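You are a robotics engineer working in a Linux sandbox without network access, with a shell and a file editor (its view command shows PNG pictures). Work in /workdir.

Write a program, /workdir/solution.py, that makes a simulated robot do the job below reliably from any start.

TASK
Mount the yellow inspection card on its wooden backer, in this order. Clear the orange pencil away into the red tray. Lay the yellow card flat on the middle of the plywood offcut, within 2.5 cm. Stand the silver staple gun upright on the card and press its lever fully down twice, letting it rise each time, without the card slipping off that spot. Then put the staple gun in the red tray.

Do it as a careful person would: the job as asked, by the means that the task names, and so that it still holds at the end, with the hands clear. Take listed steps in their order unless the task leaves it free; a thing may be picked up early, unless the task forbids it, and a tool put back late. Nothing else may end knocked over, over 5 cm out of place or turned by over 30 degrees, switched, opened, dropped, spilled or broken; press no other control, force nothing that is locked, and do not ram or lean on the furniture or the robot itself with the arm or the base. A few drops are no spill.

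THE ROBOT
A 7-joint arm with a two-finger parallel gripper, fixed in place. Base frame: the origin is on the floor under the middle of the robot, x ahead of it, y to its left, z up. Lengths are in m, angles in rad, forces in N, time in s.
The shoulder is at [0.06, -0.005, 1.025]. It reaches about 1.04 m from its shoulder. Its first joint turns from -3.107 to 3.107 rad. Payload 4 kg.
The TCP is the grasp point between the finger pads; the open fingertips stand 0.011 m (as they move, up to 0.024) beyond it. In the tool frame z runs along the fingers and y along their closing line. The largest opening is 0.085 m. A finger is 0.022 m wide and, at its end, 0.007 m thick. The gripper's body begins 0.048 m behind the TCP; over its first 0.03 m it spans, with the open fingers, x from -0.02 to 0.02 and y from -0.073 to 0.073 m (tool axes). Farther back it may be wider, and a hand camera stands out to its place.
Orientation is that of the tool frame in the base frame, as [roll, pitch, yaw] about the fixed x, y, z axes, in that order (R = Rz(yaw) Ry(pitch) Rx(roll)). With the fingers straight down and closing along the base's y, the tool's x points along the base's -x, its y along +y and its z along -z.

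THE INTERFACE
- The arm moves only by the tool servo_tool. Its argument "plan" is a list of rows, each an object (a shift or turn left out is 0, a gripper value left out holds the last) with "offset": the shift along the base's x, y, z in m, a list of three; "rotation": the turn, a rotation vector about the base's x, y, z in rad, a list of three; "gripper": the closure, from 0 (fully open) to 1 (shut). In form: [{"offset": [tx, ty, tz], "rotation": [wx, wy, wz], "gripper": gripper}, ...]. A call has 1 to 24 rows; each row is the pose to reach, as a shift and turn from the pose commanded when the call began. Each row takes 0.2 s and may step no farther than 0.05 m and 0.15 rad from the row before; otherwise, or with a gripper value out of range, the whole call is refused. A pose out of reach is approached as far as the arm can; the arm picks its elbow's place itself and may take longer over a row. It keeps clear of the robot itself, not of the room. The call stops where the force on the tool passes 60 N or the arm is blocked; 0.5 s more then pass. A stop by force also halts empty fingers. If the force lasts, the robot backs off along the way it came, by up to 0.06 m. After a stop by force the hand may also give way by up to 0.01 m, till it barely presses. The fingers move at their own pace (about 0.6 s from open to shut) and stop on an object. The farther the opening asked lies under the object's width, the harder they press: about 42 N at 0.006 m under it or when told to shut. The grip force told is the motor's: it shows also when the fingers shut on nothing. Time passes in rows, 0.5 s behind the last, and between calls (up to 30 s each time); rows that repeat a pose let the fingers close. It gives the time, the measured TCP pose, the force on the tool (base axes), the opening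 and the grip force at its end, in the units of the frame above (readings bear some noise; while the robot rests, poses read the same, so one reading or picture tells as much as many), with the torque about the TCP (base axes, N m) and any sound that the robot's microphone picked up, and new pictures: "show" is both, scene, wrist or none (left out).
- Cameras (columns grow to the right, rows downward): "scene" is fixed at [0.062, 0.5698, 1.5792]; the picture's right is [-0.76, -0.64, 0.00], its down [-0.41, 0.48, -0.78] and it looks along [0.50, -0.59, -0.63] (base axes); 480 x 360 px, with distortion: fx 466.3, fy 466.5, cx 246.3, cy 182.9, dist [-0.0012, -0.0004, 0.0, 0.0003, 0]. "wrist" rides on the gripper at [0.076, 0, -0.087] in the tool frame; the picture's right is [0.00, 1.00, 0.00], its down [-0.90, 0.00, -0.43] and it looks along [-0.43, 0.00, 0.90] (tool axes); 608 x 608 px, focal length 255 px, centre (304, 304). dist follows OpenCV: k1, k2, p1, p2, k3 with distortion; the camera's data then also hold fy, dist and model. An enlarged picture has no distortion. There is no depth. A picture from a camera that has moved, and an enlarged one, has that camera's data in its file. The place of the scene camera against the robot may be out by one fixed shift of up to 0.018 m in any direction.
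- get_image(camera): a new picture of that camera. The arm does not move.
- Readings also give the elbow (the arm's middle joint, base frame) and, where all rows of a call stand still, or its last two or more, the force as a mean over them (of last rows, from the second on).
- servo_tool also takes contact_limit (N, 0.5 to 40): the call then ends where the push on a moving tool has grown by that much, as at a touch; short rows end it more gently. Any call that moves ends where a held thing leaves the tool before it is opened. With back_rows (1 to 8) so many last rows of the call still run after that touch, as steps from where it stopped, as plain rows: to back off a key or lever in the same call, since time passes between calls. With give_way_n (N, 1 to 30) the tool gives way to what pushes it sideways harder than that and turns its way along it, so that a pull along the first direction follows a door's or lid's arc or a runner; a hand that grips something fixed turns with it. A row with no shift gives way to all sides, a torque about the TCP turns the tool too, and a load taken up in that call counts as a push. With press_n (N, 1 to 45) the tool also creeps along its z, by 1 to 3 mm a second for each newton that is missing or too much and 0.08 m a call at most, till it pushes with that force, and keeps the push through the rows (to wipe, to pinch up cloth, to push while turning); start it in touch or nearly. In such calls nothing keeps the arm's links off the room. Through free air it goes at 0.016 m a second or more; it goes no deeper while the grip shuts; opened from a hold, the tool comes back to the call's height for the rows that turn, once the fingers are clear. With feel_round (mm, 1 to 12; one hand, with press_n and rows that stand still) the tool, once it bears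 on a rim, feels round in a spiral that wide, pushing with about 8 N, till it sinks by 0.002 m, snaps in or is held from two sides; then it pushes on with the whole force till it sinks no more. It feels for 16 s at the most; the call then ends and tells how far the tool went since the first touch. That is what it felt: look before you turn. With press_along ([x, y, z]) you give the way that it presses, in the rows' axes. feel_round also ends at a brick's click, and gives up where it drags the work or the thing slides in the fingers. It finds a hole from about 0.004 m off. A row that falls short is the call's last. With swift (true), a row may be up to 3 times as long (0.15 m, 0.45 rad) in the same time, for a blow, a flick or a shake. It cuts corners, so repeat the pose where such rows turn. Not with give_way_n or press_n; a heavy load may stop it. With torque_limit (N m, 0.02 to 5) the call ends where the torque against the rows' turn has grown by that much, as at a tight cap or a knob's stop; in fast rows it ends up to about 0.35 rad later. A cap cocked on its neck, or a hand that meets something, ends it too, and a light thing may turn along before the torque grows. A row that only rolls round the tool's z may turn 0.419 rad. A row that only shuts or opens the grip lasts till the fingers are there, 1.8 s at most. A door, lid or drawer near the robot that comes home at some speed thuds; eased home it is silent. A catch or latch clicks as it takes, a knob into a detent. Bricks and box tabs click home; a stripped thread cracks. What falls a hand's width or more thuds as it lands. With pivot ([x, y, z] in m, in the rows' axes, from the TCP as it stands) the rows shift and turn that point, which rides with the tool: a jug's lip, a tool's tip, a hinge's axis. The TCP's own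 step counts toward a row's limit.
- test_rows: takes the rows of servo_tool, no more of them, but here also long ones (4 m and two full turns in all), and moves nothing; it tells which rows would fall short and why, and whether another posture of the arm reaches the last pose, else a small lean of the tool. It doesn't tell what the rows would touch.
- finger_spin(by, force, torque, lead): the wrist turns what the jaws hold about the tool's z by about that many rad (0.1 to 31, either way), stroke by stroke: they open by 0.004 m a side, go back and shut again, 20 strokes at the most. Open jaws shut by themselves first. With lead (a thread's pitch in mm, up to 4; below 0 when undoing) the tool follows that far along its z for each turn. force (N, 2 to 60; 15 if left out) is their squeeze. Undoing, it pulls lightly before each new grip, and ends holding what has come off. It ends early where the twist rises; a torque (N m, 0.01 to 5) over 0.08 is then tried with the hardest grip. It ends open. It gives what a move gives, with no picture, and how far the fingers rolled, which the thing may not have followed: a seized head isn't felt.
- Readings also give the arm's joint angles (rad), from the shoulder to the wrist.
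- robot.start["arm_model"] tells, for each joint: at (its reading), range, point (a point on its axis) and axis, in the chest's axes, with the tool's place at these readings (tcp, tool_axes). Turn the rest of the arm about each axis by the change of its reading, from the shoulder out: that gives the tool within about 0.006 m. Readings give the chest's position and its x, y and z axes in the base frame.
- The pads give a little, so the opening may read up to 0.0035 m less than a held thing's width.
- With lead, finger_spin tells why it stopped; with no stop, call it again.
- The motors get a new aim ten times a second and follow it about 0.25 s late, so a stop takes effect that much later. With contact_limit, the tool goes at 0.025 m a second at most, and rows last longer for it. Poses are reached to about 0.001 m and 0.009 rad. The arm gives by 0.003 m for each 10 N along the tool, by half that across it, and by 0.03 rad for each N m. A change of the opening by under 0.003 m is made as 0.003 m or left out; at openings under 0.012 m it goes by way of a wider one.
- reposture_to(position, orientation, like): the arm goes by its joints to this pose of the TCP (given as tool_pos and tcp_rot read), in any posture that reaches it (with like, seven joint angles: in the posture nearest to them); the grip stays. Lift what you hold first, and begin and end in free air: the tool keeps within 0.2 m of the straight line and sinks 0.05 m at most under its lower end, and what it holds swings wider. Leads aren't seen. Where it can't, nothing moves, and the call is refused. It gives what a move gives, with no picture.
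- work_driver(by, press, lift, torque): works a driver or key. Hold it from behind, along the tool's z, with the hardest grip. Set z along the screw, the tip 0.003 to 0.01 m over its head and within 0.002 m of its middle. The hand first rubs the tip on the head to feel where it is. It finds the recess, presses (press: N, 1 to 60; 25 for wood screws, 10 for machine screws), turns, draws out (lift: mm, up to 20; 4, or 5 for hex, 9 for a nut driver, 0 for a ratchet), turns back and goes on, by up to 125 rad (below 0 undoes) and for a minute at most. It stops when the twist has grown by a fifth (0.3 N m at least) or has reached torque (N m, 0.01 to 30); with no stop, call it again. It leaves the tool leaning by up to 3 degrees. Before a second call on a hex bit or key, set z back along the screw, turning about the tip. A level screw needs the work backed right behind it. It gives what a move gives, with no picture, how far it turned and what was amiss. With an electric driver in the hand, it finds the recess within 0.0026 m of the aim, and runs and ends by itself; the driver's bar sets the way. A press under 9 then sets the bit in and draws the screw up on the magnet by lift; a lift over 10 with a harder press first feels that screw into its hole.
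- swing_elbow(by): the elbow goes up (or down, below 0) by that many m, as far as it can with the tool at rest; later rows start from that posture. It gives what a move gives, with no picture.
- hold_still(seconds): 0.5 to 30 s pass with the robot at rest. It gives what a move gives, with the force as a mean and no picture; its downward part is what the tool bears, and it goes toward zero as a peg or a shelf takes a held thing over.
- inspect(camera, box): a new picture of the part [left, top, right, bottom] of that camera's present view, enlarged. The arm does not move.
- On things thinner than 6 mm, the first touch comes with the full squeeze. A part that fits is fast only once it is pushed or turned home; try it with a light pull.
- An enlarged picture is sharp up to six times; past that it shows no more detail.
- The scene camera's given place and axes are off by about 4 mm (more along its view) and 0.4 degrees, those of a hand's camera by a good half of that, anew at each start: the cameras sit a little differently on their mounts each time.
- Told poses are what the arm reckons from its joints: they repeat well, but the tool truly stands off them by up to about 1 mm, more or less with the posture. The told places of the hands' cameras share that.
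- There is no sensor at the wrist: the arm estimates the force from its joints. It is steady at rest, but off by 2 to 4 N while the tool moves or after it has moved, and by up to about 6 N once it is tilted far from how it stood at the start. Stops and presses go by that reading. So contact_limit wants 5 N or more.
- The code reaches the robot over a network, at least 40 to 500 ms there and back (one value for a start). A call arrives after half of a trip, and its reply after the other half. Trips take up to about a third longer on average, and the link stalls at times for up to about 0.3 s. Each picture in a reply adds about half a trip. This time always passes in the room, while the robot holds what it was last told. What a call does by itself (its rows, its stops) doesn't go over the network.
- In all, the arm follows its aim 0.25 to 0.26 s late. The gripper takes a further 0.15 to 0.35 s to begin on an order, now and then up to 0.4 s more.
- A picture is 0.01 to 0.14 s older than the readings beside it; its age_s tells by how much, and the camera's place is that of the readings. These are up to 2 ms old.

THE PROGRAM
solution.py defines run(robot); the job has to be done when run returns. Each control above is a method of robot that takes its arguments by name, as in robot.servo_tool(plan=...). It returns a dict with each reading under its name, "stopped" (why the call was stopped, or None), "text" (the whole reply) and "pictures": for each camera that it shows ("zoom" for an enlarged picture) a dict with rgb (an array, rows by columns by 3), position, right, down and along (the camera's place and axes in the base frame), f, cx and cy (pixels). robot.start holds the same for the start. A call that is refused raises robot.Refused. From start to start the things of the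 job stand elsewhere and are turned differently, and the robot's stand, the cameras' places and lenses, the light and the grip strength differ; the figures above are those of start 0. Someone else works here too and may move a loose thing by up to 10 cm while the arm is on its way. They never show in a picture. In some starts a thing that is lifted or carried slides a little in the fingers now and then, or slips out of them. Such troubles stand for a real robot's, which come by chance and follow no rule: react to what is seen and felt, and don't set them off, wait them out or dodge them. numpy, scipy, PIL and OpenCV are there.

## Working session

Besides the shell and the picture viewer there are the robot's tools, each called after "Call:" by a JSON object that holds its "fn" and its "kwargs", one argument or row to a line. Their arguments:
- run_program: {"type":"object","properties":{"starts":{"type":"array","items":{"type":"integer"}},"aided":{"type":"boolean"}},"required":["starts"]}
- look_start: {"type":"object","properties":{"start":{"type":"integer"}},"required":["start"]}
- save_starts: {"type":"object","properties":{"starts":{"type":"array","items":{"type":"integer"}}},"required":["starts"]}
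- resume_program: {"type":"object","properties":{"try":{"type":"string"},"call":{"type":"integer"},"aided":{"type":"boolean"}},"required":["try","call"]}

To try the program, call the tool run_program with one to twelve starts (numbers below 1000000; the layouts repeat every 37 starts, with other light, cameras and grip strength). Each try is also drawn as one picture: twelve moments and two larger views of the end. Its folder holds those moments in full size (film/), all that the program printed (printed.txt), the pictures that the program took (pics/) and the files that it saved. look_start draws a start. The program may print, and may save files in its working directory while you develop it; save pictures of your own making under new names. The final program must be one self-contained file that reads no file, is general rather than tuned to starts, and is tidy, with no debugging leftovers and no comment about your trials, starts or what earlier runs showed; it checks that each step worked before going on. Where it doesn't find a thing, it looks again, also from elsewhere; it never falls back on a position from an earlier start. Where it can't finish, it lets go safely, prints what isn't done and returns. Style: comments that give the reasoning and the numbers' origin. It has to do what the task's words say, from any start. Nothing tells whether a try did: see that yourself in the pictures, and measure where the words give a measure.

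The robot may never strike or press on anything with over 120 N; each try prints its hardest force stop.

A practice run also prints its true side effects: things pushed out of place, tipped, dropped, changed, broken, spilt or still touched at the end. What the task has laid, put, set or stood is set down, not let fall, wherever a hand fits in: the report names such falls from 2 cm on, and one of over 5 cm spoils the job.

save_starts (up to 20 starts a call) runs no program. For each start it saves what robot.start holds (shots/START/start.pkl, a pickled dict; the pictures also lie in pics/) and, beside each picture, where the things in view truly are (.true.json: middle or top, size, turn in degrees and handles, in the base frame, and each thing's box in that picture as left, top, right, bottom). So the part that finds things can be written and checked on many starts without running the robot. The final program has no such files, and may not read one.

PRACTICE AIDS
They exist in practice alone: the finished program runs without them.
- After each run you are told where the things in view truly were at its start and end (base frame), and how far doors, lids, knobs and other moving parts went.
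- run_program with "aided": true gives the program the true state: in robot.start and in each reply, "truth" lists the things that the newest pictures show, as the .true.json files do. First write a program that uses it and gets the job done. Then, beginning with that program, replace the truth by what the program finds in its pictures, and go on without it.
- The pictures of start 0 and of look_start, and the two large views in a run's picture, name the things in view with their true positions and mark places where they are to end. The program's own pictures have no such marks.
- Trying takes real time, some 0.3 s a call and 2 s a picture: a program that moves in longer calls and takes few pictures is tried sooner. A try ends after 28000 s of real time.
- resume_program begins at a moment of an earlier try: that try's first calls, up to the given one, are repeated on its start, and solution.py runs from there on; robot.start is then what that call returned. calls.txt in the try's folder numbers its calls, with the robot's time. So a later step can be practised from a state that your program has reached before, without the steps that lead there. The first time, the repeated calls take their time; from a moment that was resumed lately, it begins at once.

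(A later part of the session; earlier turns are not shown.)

View /workdir/view/a.png

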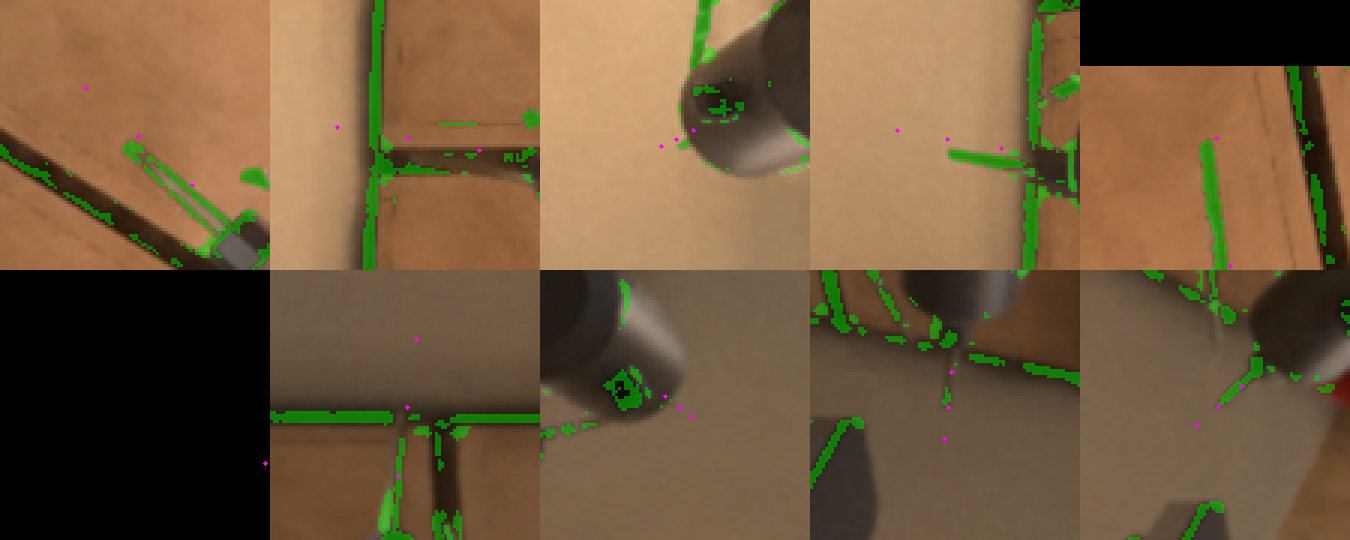

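```bash
cd /workdir; ls; wc -l src/*; cat dev/build.sh; cat src/a_head.py src/b_arm.py
```

```text
__pycache__
dev
pics
runs
shots
solution.py
src
start0
view
  172 src/a_head.py
  129 src/b_arm.py
  195 src/c_room.py
  460 src/d_eyes.py
  727 src/e_job.py
 1683 total
#!/bin/bash
cd /workdir
case $1 in
truth) cat src/a_head.py src/b_arm.py src/c_room.py dev/truth_eyes.py src/e_job.py dev/hooks.py > solution.py;;
dev) cat src/a_head.py src/b_arm.py src/c_room.py src/d_eyes.py src/e_job.py dev/hooks_eyes.py dev/hooks.py > solution.py;;
final) cat src/a_head.py src/b_arm.py src/c_room.py src/d_eyes.py src/e_job.py > solution.py;;
esac
python3 -m py_compile solution.py
"""Mount the yellow inspection card on its plywood backer.

The pencil goes into the tray. The card is wider than the jaws open, so it is slid
over the bench's edge, taken by its faces and laid on the plywood. The staple gun
is stood on it, fired twice and put in the tray.

Every place comes from the wrist camera (an outline of known size is fitted to the
pictures) and every height is confirmed by touch. Each step is a loop: look, act,
look again. That also covers things that were moved meanwhile or that slipped.
Units are m, rad and N; places are in the robot's base frame.
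"""
from collections import Counter, namedtuple
from contextlib import suppress

import cv2
import numpy as np
from scipy import ndimage, optimize
from scipy.spatial.transform import Rotation

UP = np.array([0.0, 0.0, 1.0])

# Measured sizes of the things: length, width, height.
PENCIL = (0.204, 0.014, 0.008)    # its 154 mm orange part, and room for the point at either end
CARD = (0.140, 0.100, 0.003)
PLYWOOD = (0.243, 0.080, 0.018)
TRAY = (0.269, 0.189, 0.060)
TRAY_FLOOR = (0.236, 0.156, 0.004)
GUN = (0.180, 0.030, 0.100)
SIZES = {"pencil": PENCIL, "card": CARD, "plywood": PLYWOOD, "tray": TRAY, "gun": GUN}

# The gun in its own axes (u towards the nose, h up from its sole).
LEVER_FRONT = (0.070, 0.110)      # (u, h) of the two ends of the raised lever's top
LEVER_REAR = (-0.089, 0.144)
GUN_BLOCKS = [                    # u from, u to, half width, h to
    (-0.090, 0.090, 0.015, 0.100),    # frame
    (-0.080, -0.020, 0.025, 0.008),   # rubber foot
    (0.020, 0.072, 0.015, 0.122),     # the sloping lever, as three steps
    (-0.030, 0.020, 0.015, 0.133),
    (-0.090, -0.030, 0.015, 0.144)]

OPEN = 0.085                      # the largest opening of the jaws


class GiveUp(Exception):
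    """The job cannot be carried on; the message says why."""


# ------------------------------------------------------------------ geometry

def heading(angle):
    return np.array([np.cos(angle), np.sin(angle), 0.0])


def about(axis, angle):
    return Rotation.from_rotvec(np.asarray(axis, float) * angle).as_matrix()


def wrapped(angle, period=2 * np.pi):
    return (angle + period / 2) % period - period / 2


def flat_distance(a, b):
    return float(np.hypot(a[0] - b[0], a[1] - b[1]))


def grid(*axes):
    """All combinations of the given coordinates, one point per row."""
    return np.stack(np.meshgrid(*axes, indexing="ij"), -1).reshape(-1, len(axes))


class Place(namedtuple("Place", "x y z yaw")):
    """Where a thing rests: the middle of its underside and the way its length points."""

    @property
    def point(self):
        return np.array(self[:3])

    def to_base(self, local):
        return np.asarray(local, float) @ about(UP, self.yaw).T + self.point

    def to_local(self, points):
        return (np.asarray(points, float) - self.point) @ about(UP, self.yaw)

    def shifted(self, along=0.0, across=0.0, up=0.0, turn=0.0):
        return Place(*self.to_base([along, across, up]), self.yaw + turn)

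    def matches(self, other):
        """Whether two sightings agree as well as they do for a thing that stayed put."""
        return flat_distance(self, other) < 0.012 and abs(wrapped(self.yaw - other.yaw)) < 0.15


class Pose(namedtuple("Pose", "p R")):
    """The TCP's position and the tool's axes (the columns of R)."""

    def moved(self, shift):
        return Pose(self.p + shift, self.R)

    def raised(self, height):
        return self.moved(UP * height)

    def angle_to(self, other):
        return Rotation.from_matrix(other.R @ self.R.T).magnitude()


def downward(camera_side, lean=0.0):
    """Fingers down and the camera (tool x) towards the heading camera_side.

    A positive lean tips the wrist towards the camera's side.
    """
    return about(UP, camera_side) @ about([0, 1, 0], lean) @ np.diag([1.0, -1.0, -1.0])


def sideways(direction, roll):
    """Level fingers along a heading, one above the other.

    roll is +1 or -1: the camera is then on the left or on the right.
    """
    return about(UP, direction) @ np.array([[0, 0, 1], [roll, 0, 0], [0, roll, 0]], float)


def between(a, b, step, turn):
    """Evenly spaced poses after a up to b, as arrays of positions and axes."""
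    rotation = Rotation.from_matrix(b.R @ a.R.T).as_rotvec()
    count = max(1, np.linalg.norm(b.p - a.p) / step, np.linalg.norm(rotation) / turn)
    t = np.linspace(0, 1, int(np.ceil(count)) + 1)[1:, None]
    return a.p + t * (b.p - a.p), Rotation.from_rotvec(t * rotation).as_matrix() @ a.R


def fingertip(opening):
    """How far the fingertips stand beyond the TCP.

    They swing on 57.5 mm links, from 11 mm (open) to 24 mm (shut).
    """
    return np.sqrt(0.0575 ** 2 - (opening / 2 - 0.0057) ** 2) - 0.033


def lowest_tip(R, opening):
    """From the TCP to the middle of the fingertips' lowest edge, for a tool with the axes R."""
    half = np.array([0.011, opening / 2 + 0.007])
    return R @ [*(-half * np.clip(R[2, :2] * 20, -1, 1)), fingertip(opening)]


def hand_balls(opening, fingers=True):
    """Balls (x, y, z, radius in the tool's axes) that cover the hand and the wrist."""
    tip, pad = fingertip(opening), opening / 2
    balls = [(0, 0, -0.105, 0.040), (0, 0, -0.145, 0.045), (0, 0, -0.19, 0.045),
             (0, 0, -0.23, 0.045), (0, 0, -0.27, 0.045), (0, 0, -0.309, 0.047),
             (0.086, 0, -0.102, 0.024),                     # the camera
             (-0.038, 0, -0.100, 0.021)]                    # the box opposite it
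    for side in (-1, 1):
        balls.append((0.064, side * 0.028, -0.152, 0.026))  # the white module
        for x in (-0.007, 0.007):
            balls += [(x, side * (0.050 + 0.08 * opening), -0.070 - 0.2 * opening, 0.012),
                      (x, side * (0.035 + 0.33 * opening), -0.050 - 0.15 * opening, 0.011),
                      (x, side * (pad + 0.020), tip - 0.051, 0.011)]
            if fingers:
                balls += [(x, side * (pad + 0.0065), tip - 0.022, 0.007),
                          (x, side * (pad + 0.0035), tip - 0.004, 0.004)]
    return np.array(balls)


def outline(size, spacing=0.025):
    """Points round the underside of a block of this size, in its own axes."""
    xs, ys = (np.linspace(-s / 2, s / 2, int(np.ceil(s / spacing)) + 1) for s in size[:2])
    return np.vstack([grid(xs, ys[[0, -1]], [0.0]), grid(xs[[0, -1]], ys[1:-1], [0.0])])


GUN_POINTS = np.vstack([
    outline(GUN, 0.03), outline(GUN, 0.03) + [0, 0, 0.07], grid([-0.08, -0.02], [-0.025, 0.025], [0]),
    grid([0.09], [-0.015, 0.015], [0.1]), grid([-0.09], [-0.015, 0.015], [0.144])])


# ------------------------------------------------------------------ the arm

class Arm:
    """The robot's calls, its newest readings and its postures."""

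    def __init__(self, robot):
        self.robot = robot
        self.read(robot.start)
        model = robot.start["arm_model"]
        joints = np.array(model["point"])
        self.shoulder = np.array(robot.start["chest position"]) + [*joints[0, :2], joints[1, 2]]
        self.upper_arm = np.linalg.norm(joints[3] - joints[1])
        self.forearm = np.linalg.norm(joints[5] - joints[3])
        self.hand = np.linalg.norm(np.array(model["tcp"]) - joints[5])
        # Plans stay 0.1 rad inside the joints' ranges, and 0.3 rad away from a
        # stretched elbow or wrist, where small tool moves need large joint moves.
        self.low, self.high = np.array(model["range"]).T + [[0.1], [-0.1]]
        self.low[[3, 5]] = 0.3

    def read(self, reply):
        self.pose = Pose(np.array(reply["tool_pos"]),
                         Rotation.from_euler("xyz", reply["tcp_rot"]).as_matrix())
        self.joints = np.array(reply["joint angles"])
        self.elbow = np.array(reply["elbow"])
        self.opening = reply["gripper_width"]
        self.force = np.array(reply["wrist_force"])
        self.stopped = reply["stopped"]
        self.text = reply["text"]

    def bearing(self, point):
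        return np.arctan2(*(point - self.shoulder)[1::-1])

    def postures(self, p, R):
        """Joint angles, elbows and wrists for tool poses, with the elbow straight up.

        The joints turn about z, y, -z, y, -z, y, -z of the stretched arm. Their
        offsets of about a centimetre are left out: this only serves for planning.
        """
        wrist = p - self.hand * R[:, :, 2]
        x, y, z = (wrist - self.shoulder).T
        a, b = self.upper_arm, self.forearm
        bend = (x * x + y * y + z * z - a * a - b * b) / (2 * a * b)
        q = np.zeros((len(p), 7))
        q[:, 0] = np.arctan2(y, x)
        q[:, 3] = np.arccos(np.clip(bend, -1, 1)) - np.maximum(bend - 1, 0)
        q[:, 1] = (np.arctan2(np.hypot(x, y), z)
                   - np.arctan2(b * np.sin(q[:, 3]), a + b * np.cos(q[:, 3])))
        upper = Rotation.from_euler("ZY", q[:, :2]).as_matrix()
        lower = Rotation.from_euler("ZY", np.c_[q[:, 0], q[:, 1] + q[:, 3]]).as_matrix()
        rest = lower.transpose(0, 2, 1) @ R * [-1, -1, 1]
        q[:, 4] = -np.arctan2(rest[:, 1, 2], rest[:, 0, 2])
        q[:, 5] = np.arccos(np.clip(rest[:, 2, 2], -1, 1))
        q[:, 6] = -np.arctan2(rest[:, 2, 1], -rest[:, 2, 0])
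        return q, self.shoulder + a * upper[:, :, 2], wrist

    def posture(self, pose):
        return self.postures(pose.p[None], pose.R[None])[0][0]

    def reaching(self, pose):
        """The pose with its wrist leant back towards the robot as far as the reach requires."""
        axis = heading(self.bearing(pose.p) - np.pi / 2)
        stretch = abs(self.upper_arm + self.forearm * np.exp(1j * (self.low[3] + 0.1)))
        for lean in np.arange(0, 0.6, 0.02):
            R = about(axis, lean) @ pose.R
            if np.linalg.norm(pose.p - self.hand * R[:, 2] - self.shoulder) < stretch:
                break
        return Pose(pose.p, R)

    def reposture(self, pose):
        """Go to a pose by the joints, into the posture that the plans assume."""
        try:
            self.read(self.robot.reposture_to(
                position=pose.p.tolist(),
                orientation=Rotation.from_matrix(pose.R).as_euler("xyz").tolist(),
                like=self.posture(pose).tolist()))
        except self.robot.Refused:
            return False
        return not self.stopped

    def raise_elbow(self):
        """The servo lets the elbow drift sideways; the plans have it straight up."""
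        wanted = self.postures(self.pose.p[None], self.pose.R[None])[1][0]
        if np.linalg.norm(wanted - self.elbow) > 0.06:
            with suppress(self.robot.Refused):
                self.read(self.robot.swing_elbow(by=float(max(wanted[2] - self.elbow[2], 0) + 0.01)))

    def servo(self, shifts, rotations=None, opening=None, **options):
        """One servo_tool call; the rows count from the present commanded pose."""
        plan = [{"offset": [float(v) for v in shift]} for shift in shifts]
        for i, row in enumerate(plan):
            if rotations is not None:
                row["rotation"] = [float(v) for v in rotations[i]]
            if opening is not None:
                row["gripper"] = float(np.clip(1 - opening / OPEN, 0, 1))
        self.read(self.robot.servo_tool(plan=plan, **options))
        return not self.stopped

    def follow(self, poses, step=0.025, **options):
        """Go through these poses in straight legs, 12 rows a call. False if stopped."""
        legs = [between(a, b, step, 0.14) for a, b in zip([self.pose] + poses, poses)]
        p, R = (np.concatenate(part) for part in zip(*legs))
        for first in range(0, len(p), 12):
            start, rows = self.pose, slice(first, first + 12)
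            if not self.servo(p[rows] - start.p,
                              Rotation.from_matrix(R[rows] @ start.R.T).as_rotvec(), **options):
                return False
            aim = Pose(p[rows][-1], R[rows][-1])
            if np.linalg.norm(self.pose.p - aim.p) > 0.008 or self.pose.angle_to(aim) > 0.05:
                # The servo chose an elbow that ran a joint into its end.
                if "contact_limit" in options or not self.reposture(aim):
                    return False
            elif step > 0.02:
                self.raise_elbow()
        return True

    def feel(self, goal, step=0.002):
        """Creep towards a pose. True if something was touched on the way.

        6 N is just above the force reading's error, and 2 mm a row keeps the push
        that builds up during the arm's 0.25 s lag under about 10 N more.
        """
        self.follow([goal], step, contact_limit=6)
        return bool(self.stopped)

    def grip(self, opening):
        """Set the opening and wait a second, till the fingers have got there."""
        self.servo(np.zeros((5, 3)), opening=opening)
```

```bash
cd /workdir; cat src/c_room.py
```

```text
# ------------------------------------------------------------------ keeping clear

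class Room:
    """What is known of the workplace, and how near points come to it."""

    def __init__(self):
        self.top = None       # the height of the bench top
        self.edge = None      # a Place on its front edge, heading out over the floor
        self.end = None       # the free end of that edge, as a coordinate across it
        self.things = {}      # name: Place
        self.clutter = None   # (corner, cell size, distances) for everything else

    def inside_edge(self, points):
        """How far points lie behind the bench's front edge."""
        return -self.edge.to_local(points)[..., 0]

    def over(self, name, points):
        """Whether all these points lie over a thing."""
        return name in self.things and bool(
            (abs(self.things[name].to_local(points)[..., :2]) < np.divide(SIZES[name][:2], 2)).all())

    def blocks(self, skip):
        """Obstacles as (Place, lower corner, upper corner) in the Place's axes."""
        blocks = []
        if self.edge is not None:
            def furniture(out_from, out_to, from_end, up_from, up_to):
                span = sorted([self.end - np.sign(self.end) * from_end, -np.sign(self.end) * 2.0])
                blocks.append((self.edge._replace(z=self.top), (out_from, span[0], up_from),
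                               (out_to, span[1], up_to)))
            # The bench's measured build, counted from its front edge, free end and top.
            if "bench" not in skip:
                furniture(-0.60, 0.000, 0.00, -0.9, 0.000)
            furniture(-0.10, 0.022, 0.00, -0.9, -0.033)   # drawer fronts
            furniture(-0.10, 0.058, 0.00, -0.9, -0.090)   # their handles
            furniture(-0.90, -0.575, 0.23, -0.9, 1.500)   # the wall behind it
            furniture(-0.60, -0.200, 0.39, 0.515, 1.500)  # the cupboard on that wall
        elif self.top is not None:
            blocks.append((Place(0, 0, self.top, 0), (0.2, -2, -0.9), (2, 2, 0)))
        for name, place in self.things.items():
            if name in skip:
                continue
            if name == "gun":
                blocks += [(place, (u0, -half, 0), (u1, half, h)) for u0, u1, half, h in GUN_BLOCKS]
            elif name == "tray" and "tray's inside" in skip:
                (a, b, h), (c, d, _) = np.multiply([TRAY, TRAY_FLOOR], [0.5, 0.5, 1])
                blocks += [(place, (-a, -b, 0), (-c, b, h)), (place, (c, -b, 0), (a, b, h)),
                           (place, (-a, -b, 0), (a, -d, h)), (place, (-a, d, 0), (a, b, h))]
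            else:
                a, b, h = SIZES[name]
                blocks.append((place, (-a / 2, -b / 2, 0), (a / 2, b / 2, h)))
        return blocks

    def gauge(self, skip=()):
        """A function that gives the distance from points to the nearest obstacle."""
        blocks = self.blocks(skip)
        middles = np.array([at.to_base(np.add(low, high) / 2) for at, low, high in blocks])
        halves = np.array([np.subtract(high, low) / 2 for _, low, high in blocks])
        cos, sin = np.array([heading(at.yaw)[:2] for at, _, _ in blocks]).T

        def distance(points):
            x, y, z = (points[..., i, None] - middles[:, i] for i in range(3))
            a = np.abs(x * cos + y * sin) - halves[:, 0]
            b = np.abs(y * cos - x * sin) - halves[:, 1]
            c = np.abs(z) - halves[:, 2]
            outside = np.sqrt(np.maximum(a, 0) ** 2 + np.maximum(b, 0) ** 2 + np.maximum(c, 0) ** 2)
            nearest = (outside + np.minimum(np.maximum(np.maximum(a, b), c), 0)).min(-1)
            if self.clutter is not None:
                corner, cell, field = self.clutter
                cells = np.moveaxis((points - corner) / cell, -1, 0)
                nearest = np.minimum(nearest, ndimage.map_coordinates(field, cells, order=1, cval=1))
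            return nearest
        return distance


Rating = namedtuple("Rating", "cost gap")


class Planner:
    """Rates tool paths for clearance and reach, and searches for good ones."""

    COMFORT = 0.025   # a gap that swallows the errors of sight, arm and corner cutting

    def __init__(self, arm, room):
        self.arm, self.room = arm, room
        self.random = np.random.default_rng(0)

    def rate_samples(self, p, R, balls, gauge):
        """The Rating of closely spaced poses; a path out of reach has a gap of -1."""
        arm = self.arm
        q, elbow, wrist = arm.postures(p, R)
        hand = p[:, None] + balls[:, :3] @ R.transpose(0, 2, 1)
        links = elbow[:, None] + np.linspace(0, 0.8, 5)[:, None] * (wrist - elbow)[:, None]
        gaps = np.hstack([gauge(hand) - balls[:, 3], gauge(links) - 0.05]).min(1)
        # The robot's own column: 0.12 m round the shoulder's axis stays free.
        column = np.hypot(*np.moveaxis(hand[..., :2] - arm.shoulder[:2], -1, 0)) - balls[:, 3]
        gaps = np.minimum(gaps, column.min(1) - 0.12)
        q[:, 4:] = np.unwrap(q[:, 4:], axis=0)
        beyond = np.maximum(arm.low - q, q - arm.high).max()
        tight = np.maximum(1 - gaps / self.COMFORT, 0) ** 2
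        cost = 2 * tight.max() + tight.mean() + 5 * max(beyond + 0.1, 0)
        return Rating(cost + 10, -1.0) if beyond > 0 else Rating(cost, gaps.min())

    def rate(self, poses, balls, gauge):
        """The Rating of the straight moves through these poses."""
        legs = [(poses[0].p[None], poses[0].R[None])]
        legs += [between(a, b, 0.015, 0.15) for a, b in zip(poses, poses[1:])]
        return self.rate_samples(*(np.concatenate(part) for part in zip(*legs)), balls, gauge)

    def effort(self, pose):
        """A small cost for the joint travel to a pose, to choose among equals."""
        return 0.05 * np.abs(self.arm.posture(pose) - self.arm.joints).max()

    def route(self, goal, opening, load=None, skip=()):
        """The best path found from here to goal: (Rating, poses after the start).

        The path has three free corners, each a position and the share of the turn
        done by then. They start from a few plain shapes and are then shaken at
        random, keeping what helps. load is the points of a held thing in the
        tool's axes: it is kept low and over the bench, in case it slips out.
        """
        start, room = self.arm.pose, self.room
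        gauge = room.gauge(skip)
        balls = hand_balls(opening)
        if load is not None:
            balls = np.vstack([balls, np.c_[load, np.zeros(len(load))]])
        turned = self.turning(start, goal, keep_level=load is not None)

        def samples(corners):
            knots = np.vstack([[*start.p, 0], corners, [*goal.p, 1]])
            steps = np.diff(knots, axis=0)
            lengths = np.linalg.norm(steps[:, :3], axis=1)
            counts = np.maximum(lengths / 0.02, np.abs(steps[:, 3]) * turned.angle / 0.135)
            marks = np.concatenate([[0]] + [i + np.linspace(0, 1, int(n) + 2)[1:]
                                            for i, n in enumerate(counts)])
            path = np.column_stack([np.interp(marks, range(len(knots)), k) for k in knots.T])
            return path[:, :3], turned(path[:, 3]), lengths.sum() + 0.1 * np.abs(steps[:, 3]).sum()

        def rated(corners):
            p, R, length = samples(corners)
            cost, gap = self.rate_samples(p, R, balls, gauge)
            if load is not None:
                held = p[:, None] + load @ R.transpose(0, 2, 1)
                cost += 4 * (held[..., 2].min(1) - room.top).mean()
                cost += 10 * np.maximum(0.03 - room.inside_edge(held.mean(1)), 0).mean()
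            return Rating(cost + length, gap), corners

        shares = np.array([0.25, 0.5, 0.75])
        line = start.p + shares[:, None] * (goal.p - start.p)
        best = rated(np.c_[line, shares])
        if best[0].gap >= self.COMFORT and load is None:
            return best[0], self.poses(samples(best[1]), start)
        shapes = [best]
        ends = np.array([start.p, (start.p + goal.p) / 2, goal.p])
        for rise in (0.0, 0.03, 0.07, 0.12, 0.18):
            for inward in (0.0, 0.1, 0.25):     # the air near the robot is the emptiest
                corners = ends + inward * (self.arm.shoulder - ends) * [[0.3], [1], [0.3]]
                corners[:, 2] = ends[:, 2].max() + rise
                shapes.append(rated(np.c_[corners, [0, 0.5, 1]]))
        shapes.sort(key=lambda shape: shape[0].cost)
        for rating, corners in shapes[:4]:
            for spread in np.geomspace(0.08, 0.01, 120):
                shake = self.random.normal(size=(3, 4)) * [1, 1, 0.6, 4] * spread
                trial = corners + shake * (self.random.random((3, 1)) < 0.6)
                trial[:, 3] = np.clip(trial[:, 3], 0, 1)
                rating, corners = min((rating, corners), rated(trial), key=lambda r: r[0].cost)
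            best = min(best, (rating, corners), key=lambda r: r[0].cost)
            if best[0].gap > 0.6 * self.COMFORT:
                break
        return best[0], self.poses(samples(best[1]), start)

    def turning(self, start, goal, keep_level):
        """The tool's axes as a function of the share of the turn from start to goal.

        The last joint cannot pass its end, so the turn may have to go the long way
        round: about the vertical if something is held, else about the tool's z.
        """
        rotation = Rotation.from_matrix(goal.R @ start.R.T).as_rotvec()
        p, R = between(start, goal, 0.02, 0.1)
        wrist = np.unwrap(np.r_[self.arm.joints[6], self.arm.postures(p, R)[0][:, 6]])
        extra = 2 * np.pi * np.round(wrist[-1] / (2 * np.pi))
        if keep_level:
            rotation, extra = rotation - extra * UP, 0.0

        def turned(shares):
            t = np.asarray(shares)[:, None]
            return (Rotation.from_rotvec(t * rotation).as_matrix() @ start.R
                    @ Rotation.from_rotvec(t * extra * UP).as_matrix())
        turned.angle = np.linalg.norm(rotation + extra * start.R[:, 2])
        return turned

    @staticmethod
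    def poses(samples, start):
        return [Pose(p, R) for p, R in zip(*samples[:2])][1:]
```

```bash
cd /workdir; cat src/d_eyes.py
```

```text
# ------------------------------------------------------------------ seeing

CAMERA = np.array([0.076, 0.0, -0.087])    # the wrist camera's place in the tool's axes

# The left half of the open hand in the wrist picture, with 6 pixels to spare.
# However far the jaws shut, they stay under row 325.
OPEN_HAND = np.array([(0, 462), (38, 424), (78, 424), (122, 414), (144, 390), (184, 341),
                      (213, 339), (221, 378), (200, 440), (204, 492), (230, 481), (304, 481),
                      (304, 608), (0, 608)])
ABOVE_HAND = 325


def slab(length, width, heights, radius=0.0):
    """The corners of a level slab whose upright edges may be rounded."""
    return np.array([np.sign(heading(a)) * [length / 2 - radius, width / 2 - radius, 0]
                     + radius * heading(a) + h * UP
                     for a in np.radians(np.arange(15, 360, 30)) for h in heights])


LEVER_TOP = np.array([[u, side, h] for u, h in (LEVER_FRONT, LEVER_REAR) for side in (-0.0157, 0.0157)])

# What is looked for of each thing: the corners of a convex body of one colour.
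BODIES = {
    "tray": np.vstack([slab(*TRAY[:2], (TRAY[2],), 0.018), slab(0.251, 0.165, (0.0,), 0.012)]),
    "plywood": slab(*PLYWOOD[:2], (PLYWOOD[2],)),
    "card": slab(*CARD[:2], (CARD[2],)),
    "pencil": slab(0.154, PENCIL[1], (0.002, PENCIL[2] - 0.001)),
    "gun": np.vstack([LEVER_TOP, LEVER_TOP - [0.002, 0, 0.008]])}


def ramp(values, zero, one):
    return np.clip((values - zero) / (one - zero), 0, 1)


def grown(mask, pixels):
    return cv2.dilate(mask.astype(np.uint8), np.ones((2 * pixels + 1,) * 2, np.uint8)) > 0


def wood_tones(tones):
    """The bench's tones: the commonest brown, where deeper ones count more than the floor's."""
    warm, yellow, _ = tones.T
    brown = (abs(warm - yellow) < 0.25) * np.exp(4 * np.minimum(warm + yellow, 1.3))
    steps = np.arange(0.2, 0.8, 0.02)
    counts = ndimage.gaussian_filter(np.histogram2d(warm, yellow, (steps, steps), weights=brown)[0], 1.5)
    peak = steps[list(np.unravel_index(counts.argmax(), counts.shape))] + 0.01
    weights = np.exp(-(((tones[:, :2] - peak) / 0.08) ** 2).sum(1)) + 1e-12
    return (weights @ tones / weights.sum()).astype(np.float32)


class View:
    """One wrist picture: where points appear in it, and how much each pixel is like each thing."""

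    def __init__(self, picture, held=None):
        self.position = np.array(picture["position"])
        self.axes = np.array([picture[axis] for axis in ("right", "down", "along")])
        self.f, self.centre = picture["f"], np.array([picture["cx"], picture["cy"]]) - 0.5
        # The logit undoes the camera's tone curve. Light and colour cast then only add
        # to the tones, so they drop out against the bench's own tones.
        self.rgb = rgb = cv2.GaussianBlur(picture["rgb"].astype(np.float32), (0, 0), 0.7)
        red, green, blue = np.moveaxis(np.log((rgb + 4) / (320 - rgb)), -1, 0)
        tones = np.dstack([red - green, green - blue, green])
        warm, yellow, light = np.moveaxis(tones - wood_tones(tones[::4, ::4].reshape(-1, 3)), -1, 0)
        # Measured (warm, yellow): card (-0.12, 0.45), lever (0.15, 0.47), pencil (0.75, 0.2),
        # tray (0.9, -0.2), floor (-0.2, -0.25). Each limit lies midway between two of these.
        amber = warm - 0.2 * (yellow - 0.45)
        self.like = like = {
            "card": ramp(yellow - 0.3 * warm, 0.12, 0.28) * ramp(yellow, 0.0, 0.1) * ramp(amber, 0.07, -0.01),
            "gun": ramp(yellow, 0.12, 0.26) * ramp(amber, -0.01, 0.07) * ramp(yellow - warm, -0.2, -0.05),
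            "pencil": ramp(warm, 0.25, 0.45) * ramp(yellow - 0.15 * warm, -0.18, -0.02) * ramp(yellow - warm, -0.1, -0.25),
            "tray": ramp(warm, 0.3, 0.55) * ramp(warm - yellow, 0.55, 0.8),
            "wood": ramp(abs(yellow), 0.26, 0.16) * ramp(abs(yellow - warm), 0.3, 0.2),
            "warm": np.clip(warm + yellow, -0.6, 0.0)}
        # The plywood has the bench's colour, but is about 0.3 lighter. NaN means hidden.
        like["plywood"] = np.where(grown(like["wood"] < 0.3, 1), np.nan, light / 0.3)
        like["card"][grown(cv2.blur(like["gun"], (5, 5)) > 0.7, 4)] = np.nan
        # Tools are grey or dark red and darker than the bench; their bits are thin lines.
        self.dark = (yellow < -0.22) & (light < -0.1) & (like["tray"] < 0.3)
        self.lines = np.abs(rgb - cv2.medianBlur(picture["rgb"], 11)).max(-1) > 0.13 * (rgb.max(-1) + 40)

        self.hidden = np.zeros(green.shape, np.uint8)
        if held is None:
            cv2.fillPoly(self.hidden, [OPEN_HAND, OPEN_HAND * [-1, 1] + [green.shape[1], 0]], 1)
        else:
            self.hidden[ABOVE_HAND:] = 1
            self.hidden |= grown(self.silhouette(held), 6)
        for image in like.values():
            image[self.hidden > 0] = np.nan

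    def depth(self, points):
        return np.maximum((points - self.position) @ self.axes[2], 0.01)

    def project(self, points):
        return self.centre + self.f * ((points - self.position) @ self.axes[:2].T) / self.depth(points)[..., None]

    def silhouette(self, points):
        """The pixels covered by the convex body with these corners."""
        hull = cv2.convexHull(np.round(self.project(points)).astype(np.int32))
        return cv2.fillConvexPoly(np.zeros(self.rgb.shape[:2], np.uint8), hull, 1) > 0

    @staticmethod
    def sample(image, pixels):
        """The image at a table of pixel positions; NaN outside it."""
        return cv2.remap(image, pixels.astype(np.float32), None, cv2.INTER_LINEAR, borderValue=(np.nan,) * 3)

    def above(self, name, points):
        """The likeness to a thing at a table of points."""
        return self.sample(self.like[name], self.project(points))

    def edges(self, name, place, reach):
        """Look for the thing's border within reach of where it would be.

        Returns 100 points of the border in the thing's axes, the border's normals in the
        picture, the pixels found (NaN for none) and which of the points are in sight.
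        """
        body = BODIES[name]
        corners = self.project(place.to_base(body))
        ring = cv2.convexHull(corners.astype(np.float32), returnPoints=False)[:, 0]
        ring = np.append(ring, ring[0])
        marks = np.cumsum(np.r_[0, np.linalg.norm(np.diff(body[ring], axis=0), axis=1)])
        at = (np.arange(100) + 0.5) / 100 * marks[-1]
        points = np.column_stack([np.interp(at, marks, column) for column in body[ring].T])
        sides = np.diff(corners[ring], axis=0)[np.searchsorted(marks, at) - 1]
        normals = sides[:, ::-1] * [1, -1] / (np.linalg.norm(sides, axis=1)[:, None] + 1e-9)
        pixels = self.project(place.to_base(points))
        span = int(np.clip(reach * self.f / self.depth(place.to_base(body)).mean(), 3, 40))
        steps = np.arange(-span - 1.5, span + 2, 0.5)
        across = pixels[:, None] + steps[:, None] * normals[:, None]
        profile, colours = self.sample(self.like[name], across), self.sample(self.rgb, across)
        drop, steps = profile[:, :-6] - profile[:, 6:], steps[3:-3]
        in_sight = np.isfinite(drop[:, abs(steps) <= 1]).all(1)
        drop = np.maximum(np.nan_to_num(drop), 0)
        best = np.argmax(drop * (1 - 0.4 * (steps / span) ** 2), axis=1)
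        # The likeness tells which edge it is; the plain colours tell exactly where.
        change = np.nan_to_num(((colours[:, 1:-5] - colours[:, 5:-1]) ** 2).sum(-1))
        weight = change * (abs(steps - steps[best, None]) <= 2.5) + 1e-9
        found = pixels + normals * ((weight @ steps) / weight.sum(1))[:, None]
        found[drop[np.arange(100), best] < 0.3] = np.nan
        return points, normals, found, in_sight


# share: the part of the border in sight that the picture confirms; count: how many
# points of it that is; doubt: by how much the place could be off, given those points.
Fit = namedtuple("Fit", "place share count doubt")


def fit_border(name, views, place, reaches, z_doubt):
    """Move a thing till its border lies on the pictures' edges, looking ever more narrowly."""
    start = np.array(place)
    slack = np.array([0.03, 0.03, z_doubt, 0.3])
    for reach in reaches:
        seen = [(view, *view.edges(name, place, reach)) for view in views]

        def misses(values):
            at = Place(*values)
            return np.concatenate([((view.project(at.to_base(points)) - found) * normals).sum(1)
                                   for view, points, normals, found, _ in seen])
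        values = np.array(place)
        for scale in reach * np.array([600, 400, 300, 200]) + 0.5:
            miss = misses(values)
            slopes = np.nan_to_num([(misses(values + 1e-4 * unit) - miss) / 1e-4 for unit in np.eye(4)]).T
            weights = np.nan_to_num(1 / (1 + (miss / scale) ** 2) ** 2)
            # Neighbouring points err alike, so ten of them count as one measurement.
            firmness = 0.1 * slopes.T @ (weights[:, None] * slopes) + np.diag(slack ** -2)
            pull = 0.1 * slopes.T @ (weights * np.nan_to_num(miss)) + (values - start) / slack ** 2
            values = values - np.linalg.solve(firmness, pull)
        place = Place(*values)
    points, in_sight = (np.concatenate([item[i] for item in seen]) for i in (1, 4))
    # The short ends alone fix the place lengthwise, so their few points count for more.
    size = np.ptp(BODIES[name], axis=0)[:2]
    at_end = np.argmax(abs(points[:, :2] - BODIES[name][:, :2].mean(0)) / size, axis=1) == 0
    worth = in_sight * np.where(at_end, np.sqrt(size[0] / size[1]), 1)
    leeway = np.repeat([1 + 0.0008 * view.f / view.depth(place.to_base(BODIES[name])).mean()
                        for view in views], 100)
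    count = worth @ np.nan_to_num(1 / (1 + (misses(values) / leeway) ** 2))
    doubt = np.sqrt(np.diag(np.linalg.inv(firmness)) @ [1, 1, 0, 0.05 ** 2])
    return Fit(place, count / (worth.sum() + 5), count, doubt)


def level_table(xs, ys):
    return grid(xs, ys, [0.0]).reshape(len(xs), len(ys), 3)


def plane(middle, reach, cell):
    """A square table of level points round a point."""
    steps = cell * np.arange(-(reach // cell), reach // cell + 1)
    return middle + level_table(steps, steps)


def guesses(name, views, middle, reach, count):
    """The likeliest Places for a thing within reach of the point middle.

    The pictures are redrawn as seen from above. For every place and turn, the edges
    that face the right way are summed along the four sides of the thing's outline.
    """
    cell, body = 0.005, BODIES[name]
    half = np.ptp(body, axis=0)[:2] / 2
    top = body[body[:, 2] >= np.median(body[:, 2]), 2].mean()
    points = plane(middle, reach + half[1], cell)
    slopes = np.array([np.gradient(view.above(name, points + top * UP)) for view in views])
    seen = np.isfinite(slopes).all(1).sum(0)
    slopes = np.nan_to_num(slopes)
    window = plane(np.zeros(3), np.hypot(*half) + 3 * cell, cell)
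    yaws = np.radians(np.arange(0, 180, 5))
    scores = np.zeros((len(yaws), *seen.shape), np.float32)
    for score, yaw in zip(scores, yaws):
        for quarter in range(4):
            side = Place(0, 0, 0, yaw + quarter * np.pi / 2)
            out, along, _ = np.moveaxis(side.to_local(window), -1, 0)
            line = np.exp(-((out - half[quarter % 2]) / 0.006) ** 2) * (abs(along) < half[1 - quarter % 2])
            cos, sin = heading(side.yaw)[:2].astype(np.float32)
            drop = ramp(-cos * slopes[:, 0] - sin * slopes[:, 1], 0.15, 0.45).sum(0) / (seen + 0.5)
            score += cv2.filter2D(drop.astype(np.float32), -1, line)
    turns, best = yaws[np.argmax(scores, 0)], np.max(scores, 0)
    for _ in range(count):
        peak = np.unravel_index(best.argmax(), best.shape)
        yield Place(*points[peak], turns[peak])
        best[np.linalg.norm(points - points[peak], axis=-1) < 0.025] = -np.inf


def bench_height(views, middle):
    """The level at which the pictures agree best on where the card is."""
    levels = middle[2] + np.arange(-0.40, 0.10, 0.01)
    agreement = []
    for level in levels:
        points = plane(np.r_[middle[:2], level], 1.1, 0.01)
        cards = np.nan_to_num([view.above("card", points) for view in views])
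        agreement.append((cards.sum(0) ** 2 - (cards ** 2).sum(0)).sum() / (cards.sum() + 1))
    return levels[np.argmax(agreement)]


def warmth(views, points):
    """How warm the colour is at a table of points: the floor is greyer than the bench."""
    seen = np.array([view.above("warm", points) for view in views])
    return np.ma.masked_invalid(seen).mean(0)


def rough_edge(views, card, shoulder):
    """The longest edge of the bench within 0.25 m of the card, and its end by the robot."""
    best = -np.inf, None
    out, along = np.arange(-0.08, 0.29, 0.01), np.arange(-0.5, 0.5, 0.025)
    for yaw in np.radians(np.arange(0, 360, 2)):
        table = warmth(views, card._replace(yaw=yaw).to_base(level_table(out, along)))
        drop = (table[:-2] - table[2:]).filled(0).sum(1)
        drop = np.convolve(drop, [1, 2, 1], "same")
        if drop.max() > best[0]:
            best = drop.max(), card._replace(yaw=yaw).shifted(out[1 + drop.argmax()])
    edge = best[1]
    along = np.sign(edge.to_local(shoulder)[1]) * np.arange(0.1, 0.9, 0.01)
    table = warmth(views, edge.to_base(level_table(np.arange(-0.5, -0.02, 0.01), along)))
    drop = (table[:, :-4] - table[:, 4:]).filled(0).sum(0)
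    return edge, along[2 + np.convolve(drop, [1, 2, 1], "same").argmax()]


def exact_edge(views, edge, reach):
    """The line where the wood first ends, seen from the bench; None if there is none.

    The drawer under the top is of the same wood and stands out farther, but a dark
    line parts the two.
    """
    out, along = np.arange(-reach - 0.005, reach + 0.005, 0.001), np.arange(-0.4, 0.4, 0.002)
    table = edge.to_base(level_table(out, along))
    marks = []
    for view in views:
        pixels = view.project(table)
        colour = np.log(view.sample(view.rgb, pixels) + 10).reshape(len(out), -1, 10, 3).mean(2)
        wood = view.sample(view.like["wood"], pixels).reshape(len(out), -1, 10).mean(2)
        change = np.linalg.norm(colour[4:] - colour[:-4], axis=-1)
        peak = (change > 0.1) & (change >= ndimage.maximum_filter1d(np.nan_to_num(change), 5, axis=0))
        for i, first in enumerate(peak.argmax(0)):
            if first > 2 and (wood[:first - 1, i] > 0.5).all() and np.isfinite(wood[:first + 5, i]).all():
                marks.append((out[first + 2], along[10 * i + 5]))
    if len(marks) < 6:
        return None
    offset, along = np.transpose(marks)
    lines = grid(out, np.arange(-1, 1, 0.02) * reach / 0.5)
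    votes = np.exp(-((offset - lines[:, :1] - lines[:, 1:] * along) / 0.002) ** 2).sum(1)
    shift, slope = lines[(votes * (1 - 0.1 * abs(lines[:, 1]) * 0.5 / reach)).argmax()]
    return edge.shifted(shift, turn=-slope) if votes.max() > max(5, 0.3 * len(marks)) else None


class Clutter:
    """Whatever else stands on the bench, as the cubes that no picture shows to be empty.

    A cube is empty once the bench or one of the job's things was seen through it. It
    counts as filled if it hid the bench in two pictures and was never seen to be empty.
    """

    CELL = 0.01

    def __init__(self, room, shoulder):
        self.room = room
        steps = np.arange(-1.0, 1.2, self.CELL)
        ground = grid(steps, steps, [0.0]) + [*shoulder[:2], room.top]
        ground = ground[self.on_bench(ground) & (np.linalg.norm(ground - shoulder, axis=1) < 1.1)]
        # Under 3 cm, print and shadows would pass for things.
        self.cubes = (ground[:, None] + np.arange(0.03, 0.305, self.CELL)[:, None] * UP).reshape(-1, 3)
        self.votes = np.zeros(len(self.cubes))

    def on_bench(self, points):
        room = self.room
        out, across, _ = room.edge.to_local(points).T
        return (out < -0.015) & (out > -0.55) & (across / room.end < 1 - 0.025 / abs(room.end))

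    def carve(self, *views):
        for view in views:
            self.see_through(view)
        self.room.clutter = self.distances()

    def see_through(self, view):
        things = self.room.things

        def shape(name, points, margin):
            if name not in things:
                return np.zeros_like(view.dark)
            return grown(view.silhouette(things[name].to_base(points)), margin)
        pixels = view.project(self.cubes)
        inside = np.flatnonzero(((pixels > 0) & (pixels < len(view.dark) - 1)).all(1))
        cubes, (column, row) = self.cubes[inside], np.round(pixels[inside]).astype(int).T
        radius = np.minimum(0.7 * self.CELL * view.f / view.depth(cubes), 7)

        def covers(mask):
            return ndimage.distance_transform_edt(~mask)[row, column] < radius
        # The gun is as grey as any tool. It tells nothing, except that the air
        # above it is empty if its lever shows in full.
        hand, gun, lever = view.hidden > 0, shape("gun", GUN_POINTS, 3), shape("gun", BODIES["gun"], 0)
        in_full = (view.like["gun"][lever] > 0.5).sum() > 0.8 * lever.sum()
        unknown = covers(hand) | covers(gun) & ~(in_full & (cubes[:, 2] > self.room.top + 0.16))
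        printed = np.any([shape(name, BODIES[name], 4) for name in ("card", "pencil", "plywood")], axis=0)
        red = (view.like["tray"] > 0.3) & ~shape("tray", BODIES["tray"], 4) & ~printed
        dark, lines = covers((view.dark | red) & ~hand & ~gun), covers(view.lines & ~hand & ~gun & ~printed)
        self.votes[inside] += np.maximum(dark, 0.5 * lines)
        keep = np.ones(len(self.cubes), bool)
        keep[inside[~(dark | lines | unknown)]] = False
        # Shadows cling to the job's own things, and other things keep a finger's width off them.
        for name in {"gun", "tray"} & set(things):
            reach = np.array(SIZES[name]) * [0.5, 0.5, 1] + ([0.02, 0.025, 0.06] if name == "gun" else 0.015)
            keep &= (abs(things[name].to_local(self.cubes)) > reach).any(1)
        self.cubes, self.votes = self.cubes[keep], self.votes[keep]

    def distances(self):
        """A corner, the cell size and a table of distances to the filled cubes."""
        cubes = self.cubes[self.votes >= 2]
        if not len(cubes):
            return None
        corner = np.r_[cubes[:, :2].min(0) - 0.12, self.room.top - 0.02]
        cells = np.round((cubes - corner) / self.CELL).astype(int)
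        filled = np.zeros(cells.max(0) + 12, bool)
        filled[tuple(cells.T)] = True
        # A real thing stands on the bench, on more than a label's or a seam's few cubes.
        labels, count = ndimage.label(filled, np.ones((3, 3, 3)))
        filled &= (np.bincount(labels[..., 5].ravel(), minlength=count + 1) >= 25)[labels]
        filled[..., :5] = filled[..., 5:6]
        return corner, self.CELL, ndimage.distance_transform_edt(~filled, self.CELL)


class Eyes:
    """Keeps the Room up to date from the wrist camera's pictures."""

    def __init__(self, robot, room, shoulder):
        self.robot, self.room, self.shoulder = robot, room, shoulder
        self.clutter = None

    def snap(self, held=None):
        """Take a picture; held is the points of a thing in the hand."""
        return View(self.robot.get_image(camera="wrist")["pictures"]["wrist"], held)

    def level_under(self, name, point):
        """The height of what a thing at this point would rest on."""
        room = self.room
        if name not in ("tray", "plywood"):
            if room.over("tray", point):
                return room.top + TRAY_FLOOR[2]
            if room.over("plywood", point):
                return room.top + PLYWOOD[2] + CARD[2] * (name == "gun")
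        return room.top

    def best_fit(self, name, views, starts):
        """Fit the thing from each of these places, and prefer the one where it was."""
        known = self.room.things.get(name)
        if name == "gun":
            starts = starts + [start.shifted(LEVER_FRONT[0] + LEVER_REAR[0], turn=np.pi) for start in starts]
        rated = []
        for start in starts:
            place = fit_border(name, views, start, (0.025, 0.012, 0.006), 0.015).place
            # The apparent size gives the height to 7 mm; what is well above that lies on something.
            level = self.level_under(name, place.point)
            resting = place.z < level + 0.011
            z = level if resting else place.z
            fit = fit_border(name, views, place._replace(z=z), (0.008, 0.004), 0.004)
            place, score = fit.place._replace(z=z), fit.count * fit.share * (1 if resting else 0.7)
            if known is not None:
                if name != "gun":    # the others look the same either way round
                    place = place._replace(yaw=known.yaw + wrapped(place.yaw - known.yaw, np.pi))
                score *= 1.3 if place.matches(known) else 1
            rated.append((score, fit._replace(place=place)))
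        return max(rated)[1]

    def search(self, views):
        """Find everything anew in pictures of the whole bench. Returns what was not found."""
        room = self.room
        ahead = self.shoulder[:2] + [0.5, 0]
        if room.edge is None:
            middle = np.r_[ahead, bench_height(views, self.shoulder)]
            card = max((fit_border("card", views, start, (0.02, 0.012, 0.006), 0.015)
                        for start in guesses("card", views, middle, 0.55, 3)), key=lambda fit: fit.count)
            if card.share < 0.5:
                return ["card"]
            room.top = card.place.z
            edge, room.end = rough_edge(views, card.place, self.shoulder)
            room.edge = exact_edge(views, edge, 0.03)
            if room.edge is None:
                return ["bench's edge"]
        missing = []
        for name in BODIES:
            # Halfway up the plywood will do for things on it as for things beside it.
            middle = np.r_[ahead, room.top + PLYWOOD[2] / 2 * (name not in ("tray", "plywood"))]
            fit = self.best_fit(name, views, list(guesses(name, views, middle, 0.55, 4)))
            if fit.share > 0.5 and fit.doubt < 0.005:
                room.things[name] = fit.place
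            else:
                missing.append(name)
        self.clutter = Clutter(room, self.shoulder)
        self.clutter.carve(*views)
        return missing

    def look(self, *names, held=None):
        """Take a picture, and return those of the named things that it shows.

        People move things by up to 0.1 m, so each is sought within 0.15 m of its known
        place. The other things are only corrected where they have plainly moved.
        """
        room, views = self.room, [self.snap(held)]
        found = set()
        for name in [name for name in BODIES if name in room.things]:
            known = room.things[name]
            fit = self.best_fit(name, views, [known, *guesses(name, views, known.point, 0.15, 3)])
            if name in names and fit.share > 0.6 and fit.doubt < 0.005:
                room.things[name] = fit.place
                found.add(name)
            elif fit.share > 0.8 and fit.count > 70 and not fit.place.matches(known):
                room.things[name] = fit.place
        if "card" in found and room.inside_edge(room.things["card"].point) < 0.15:
            # Card and edge in one picture: the camera's error drops out of their distance.
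            room.edge = exact_edge(views, room.edge, 0.012) or room.edge
        if held is None:
            self.clutter.carve(*views)
        return found

    def felt(self, name, z):
        """A touch showed at which height a thing rests; that beats the camera's estimate."""
        room = self.room
        error = z + 0.001 - self.level_under(name, room.things[name].point)   # the arm gives by 1 mm
        if abs(error) > 0.008:
            return
        room.top += error
        room.edge = room.edge.shifted(up=error)
        for name, place in room.things.items():
            room.things[name] = place.shifted(up=error)
```

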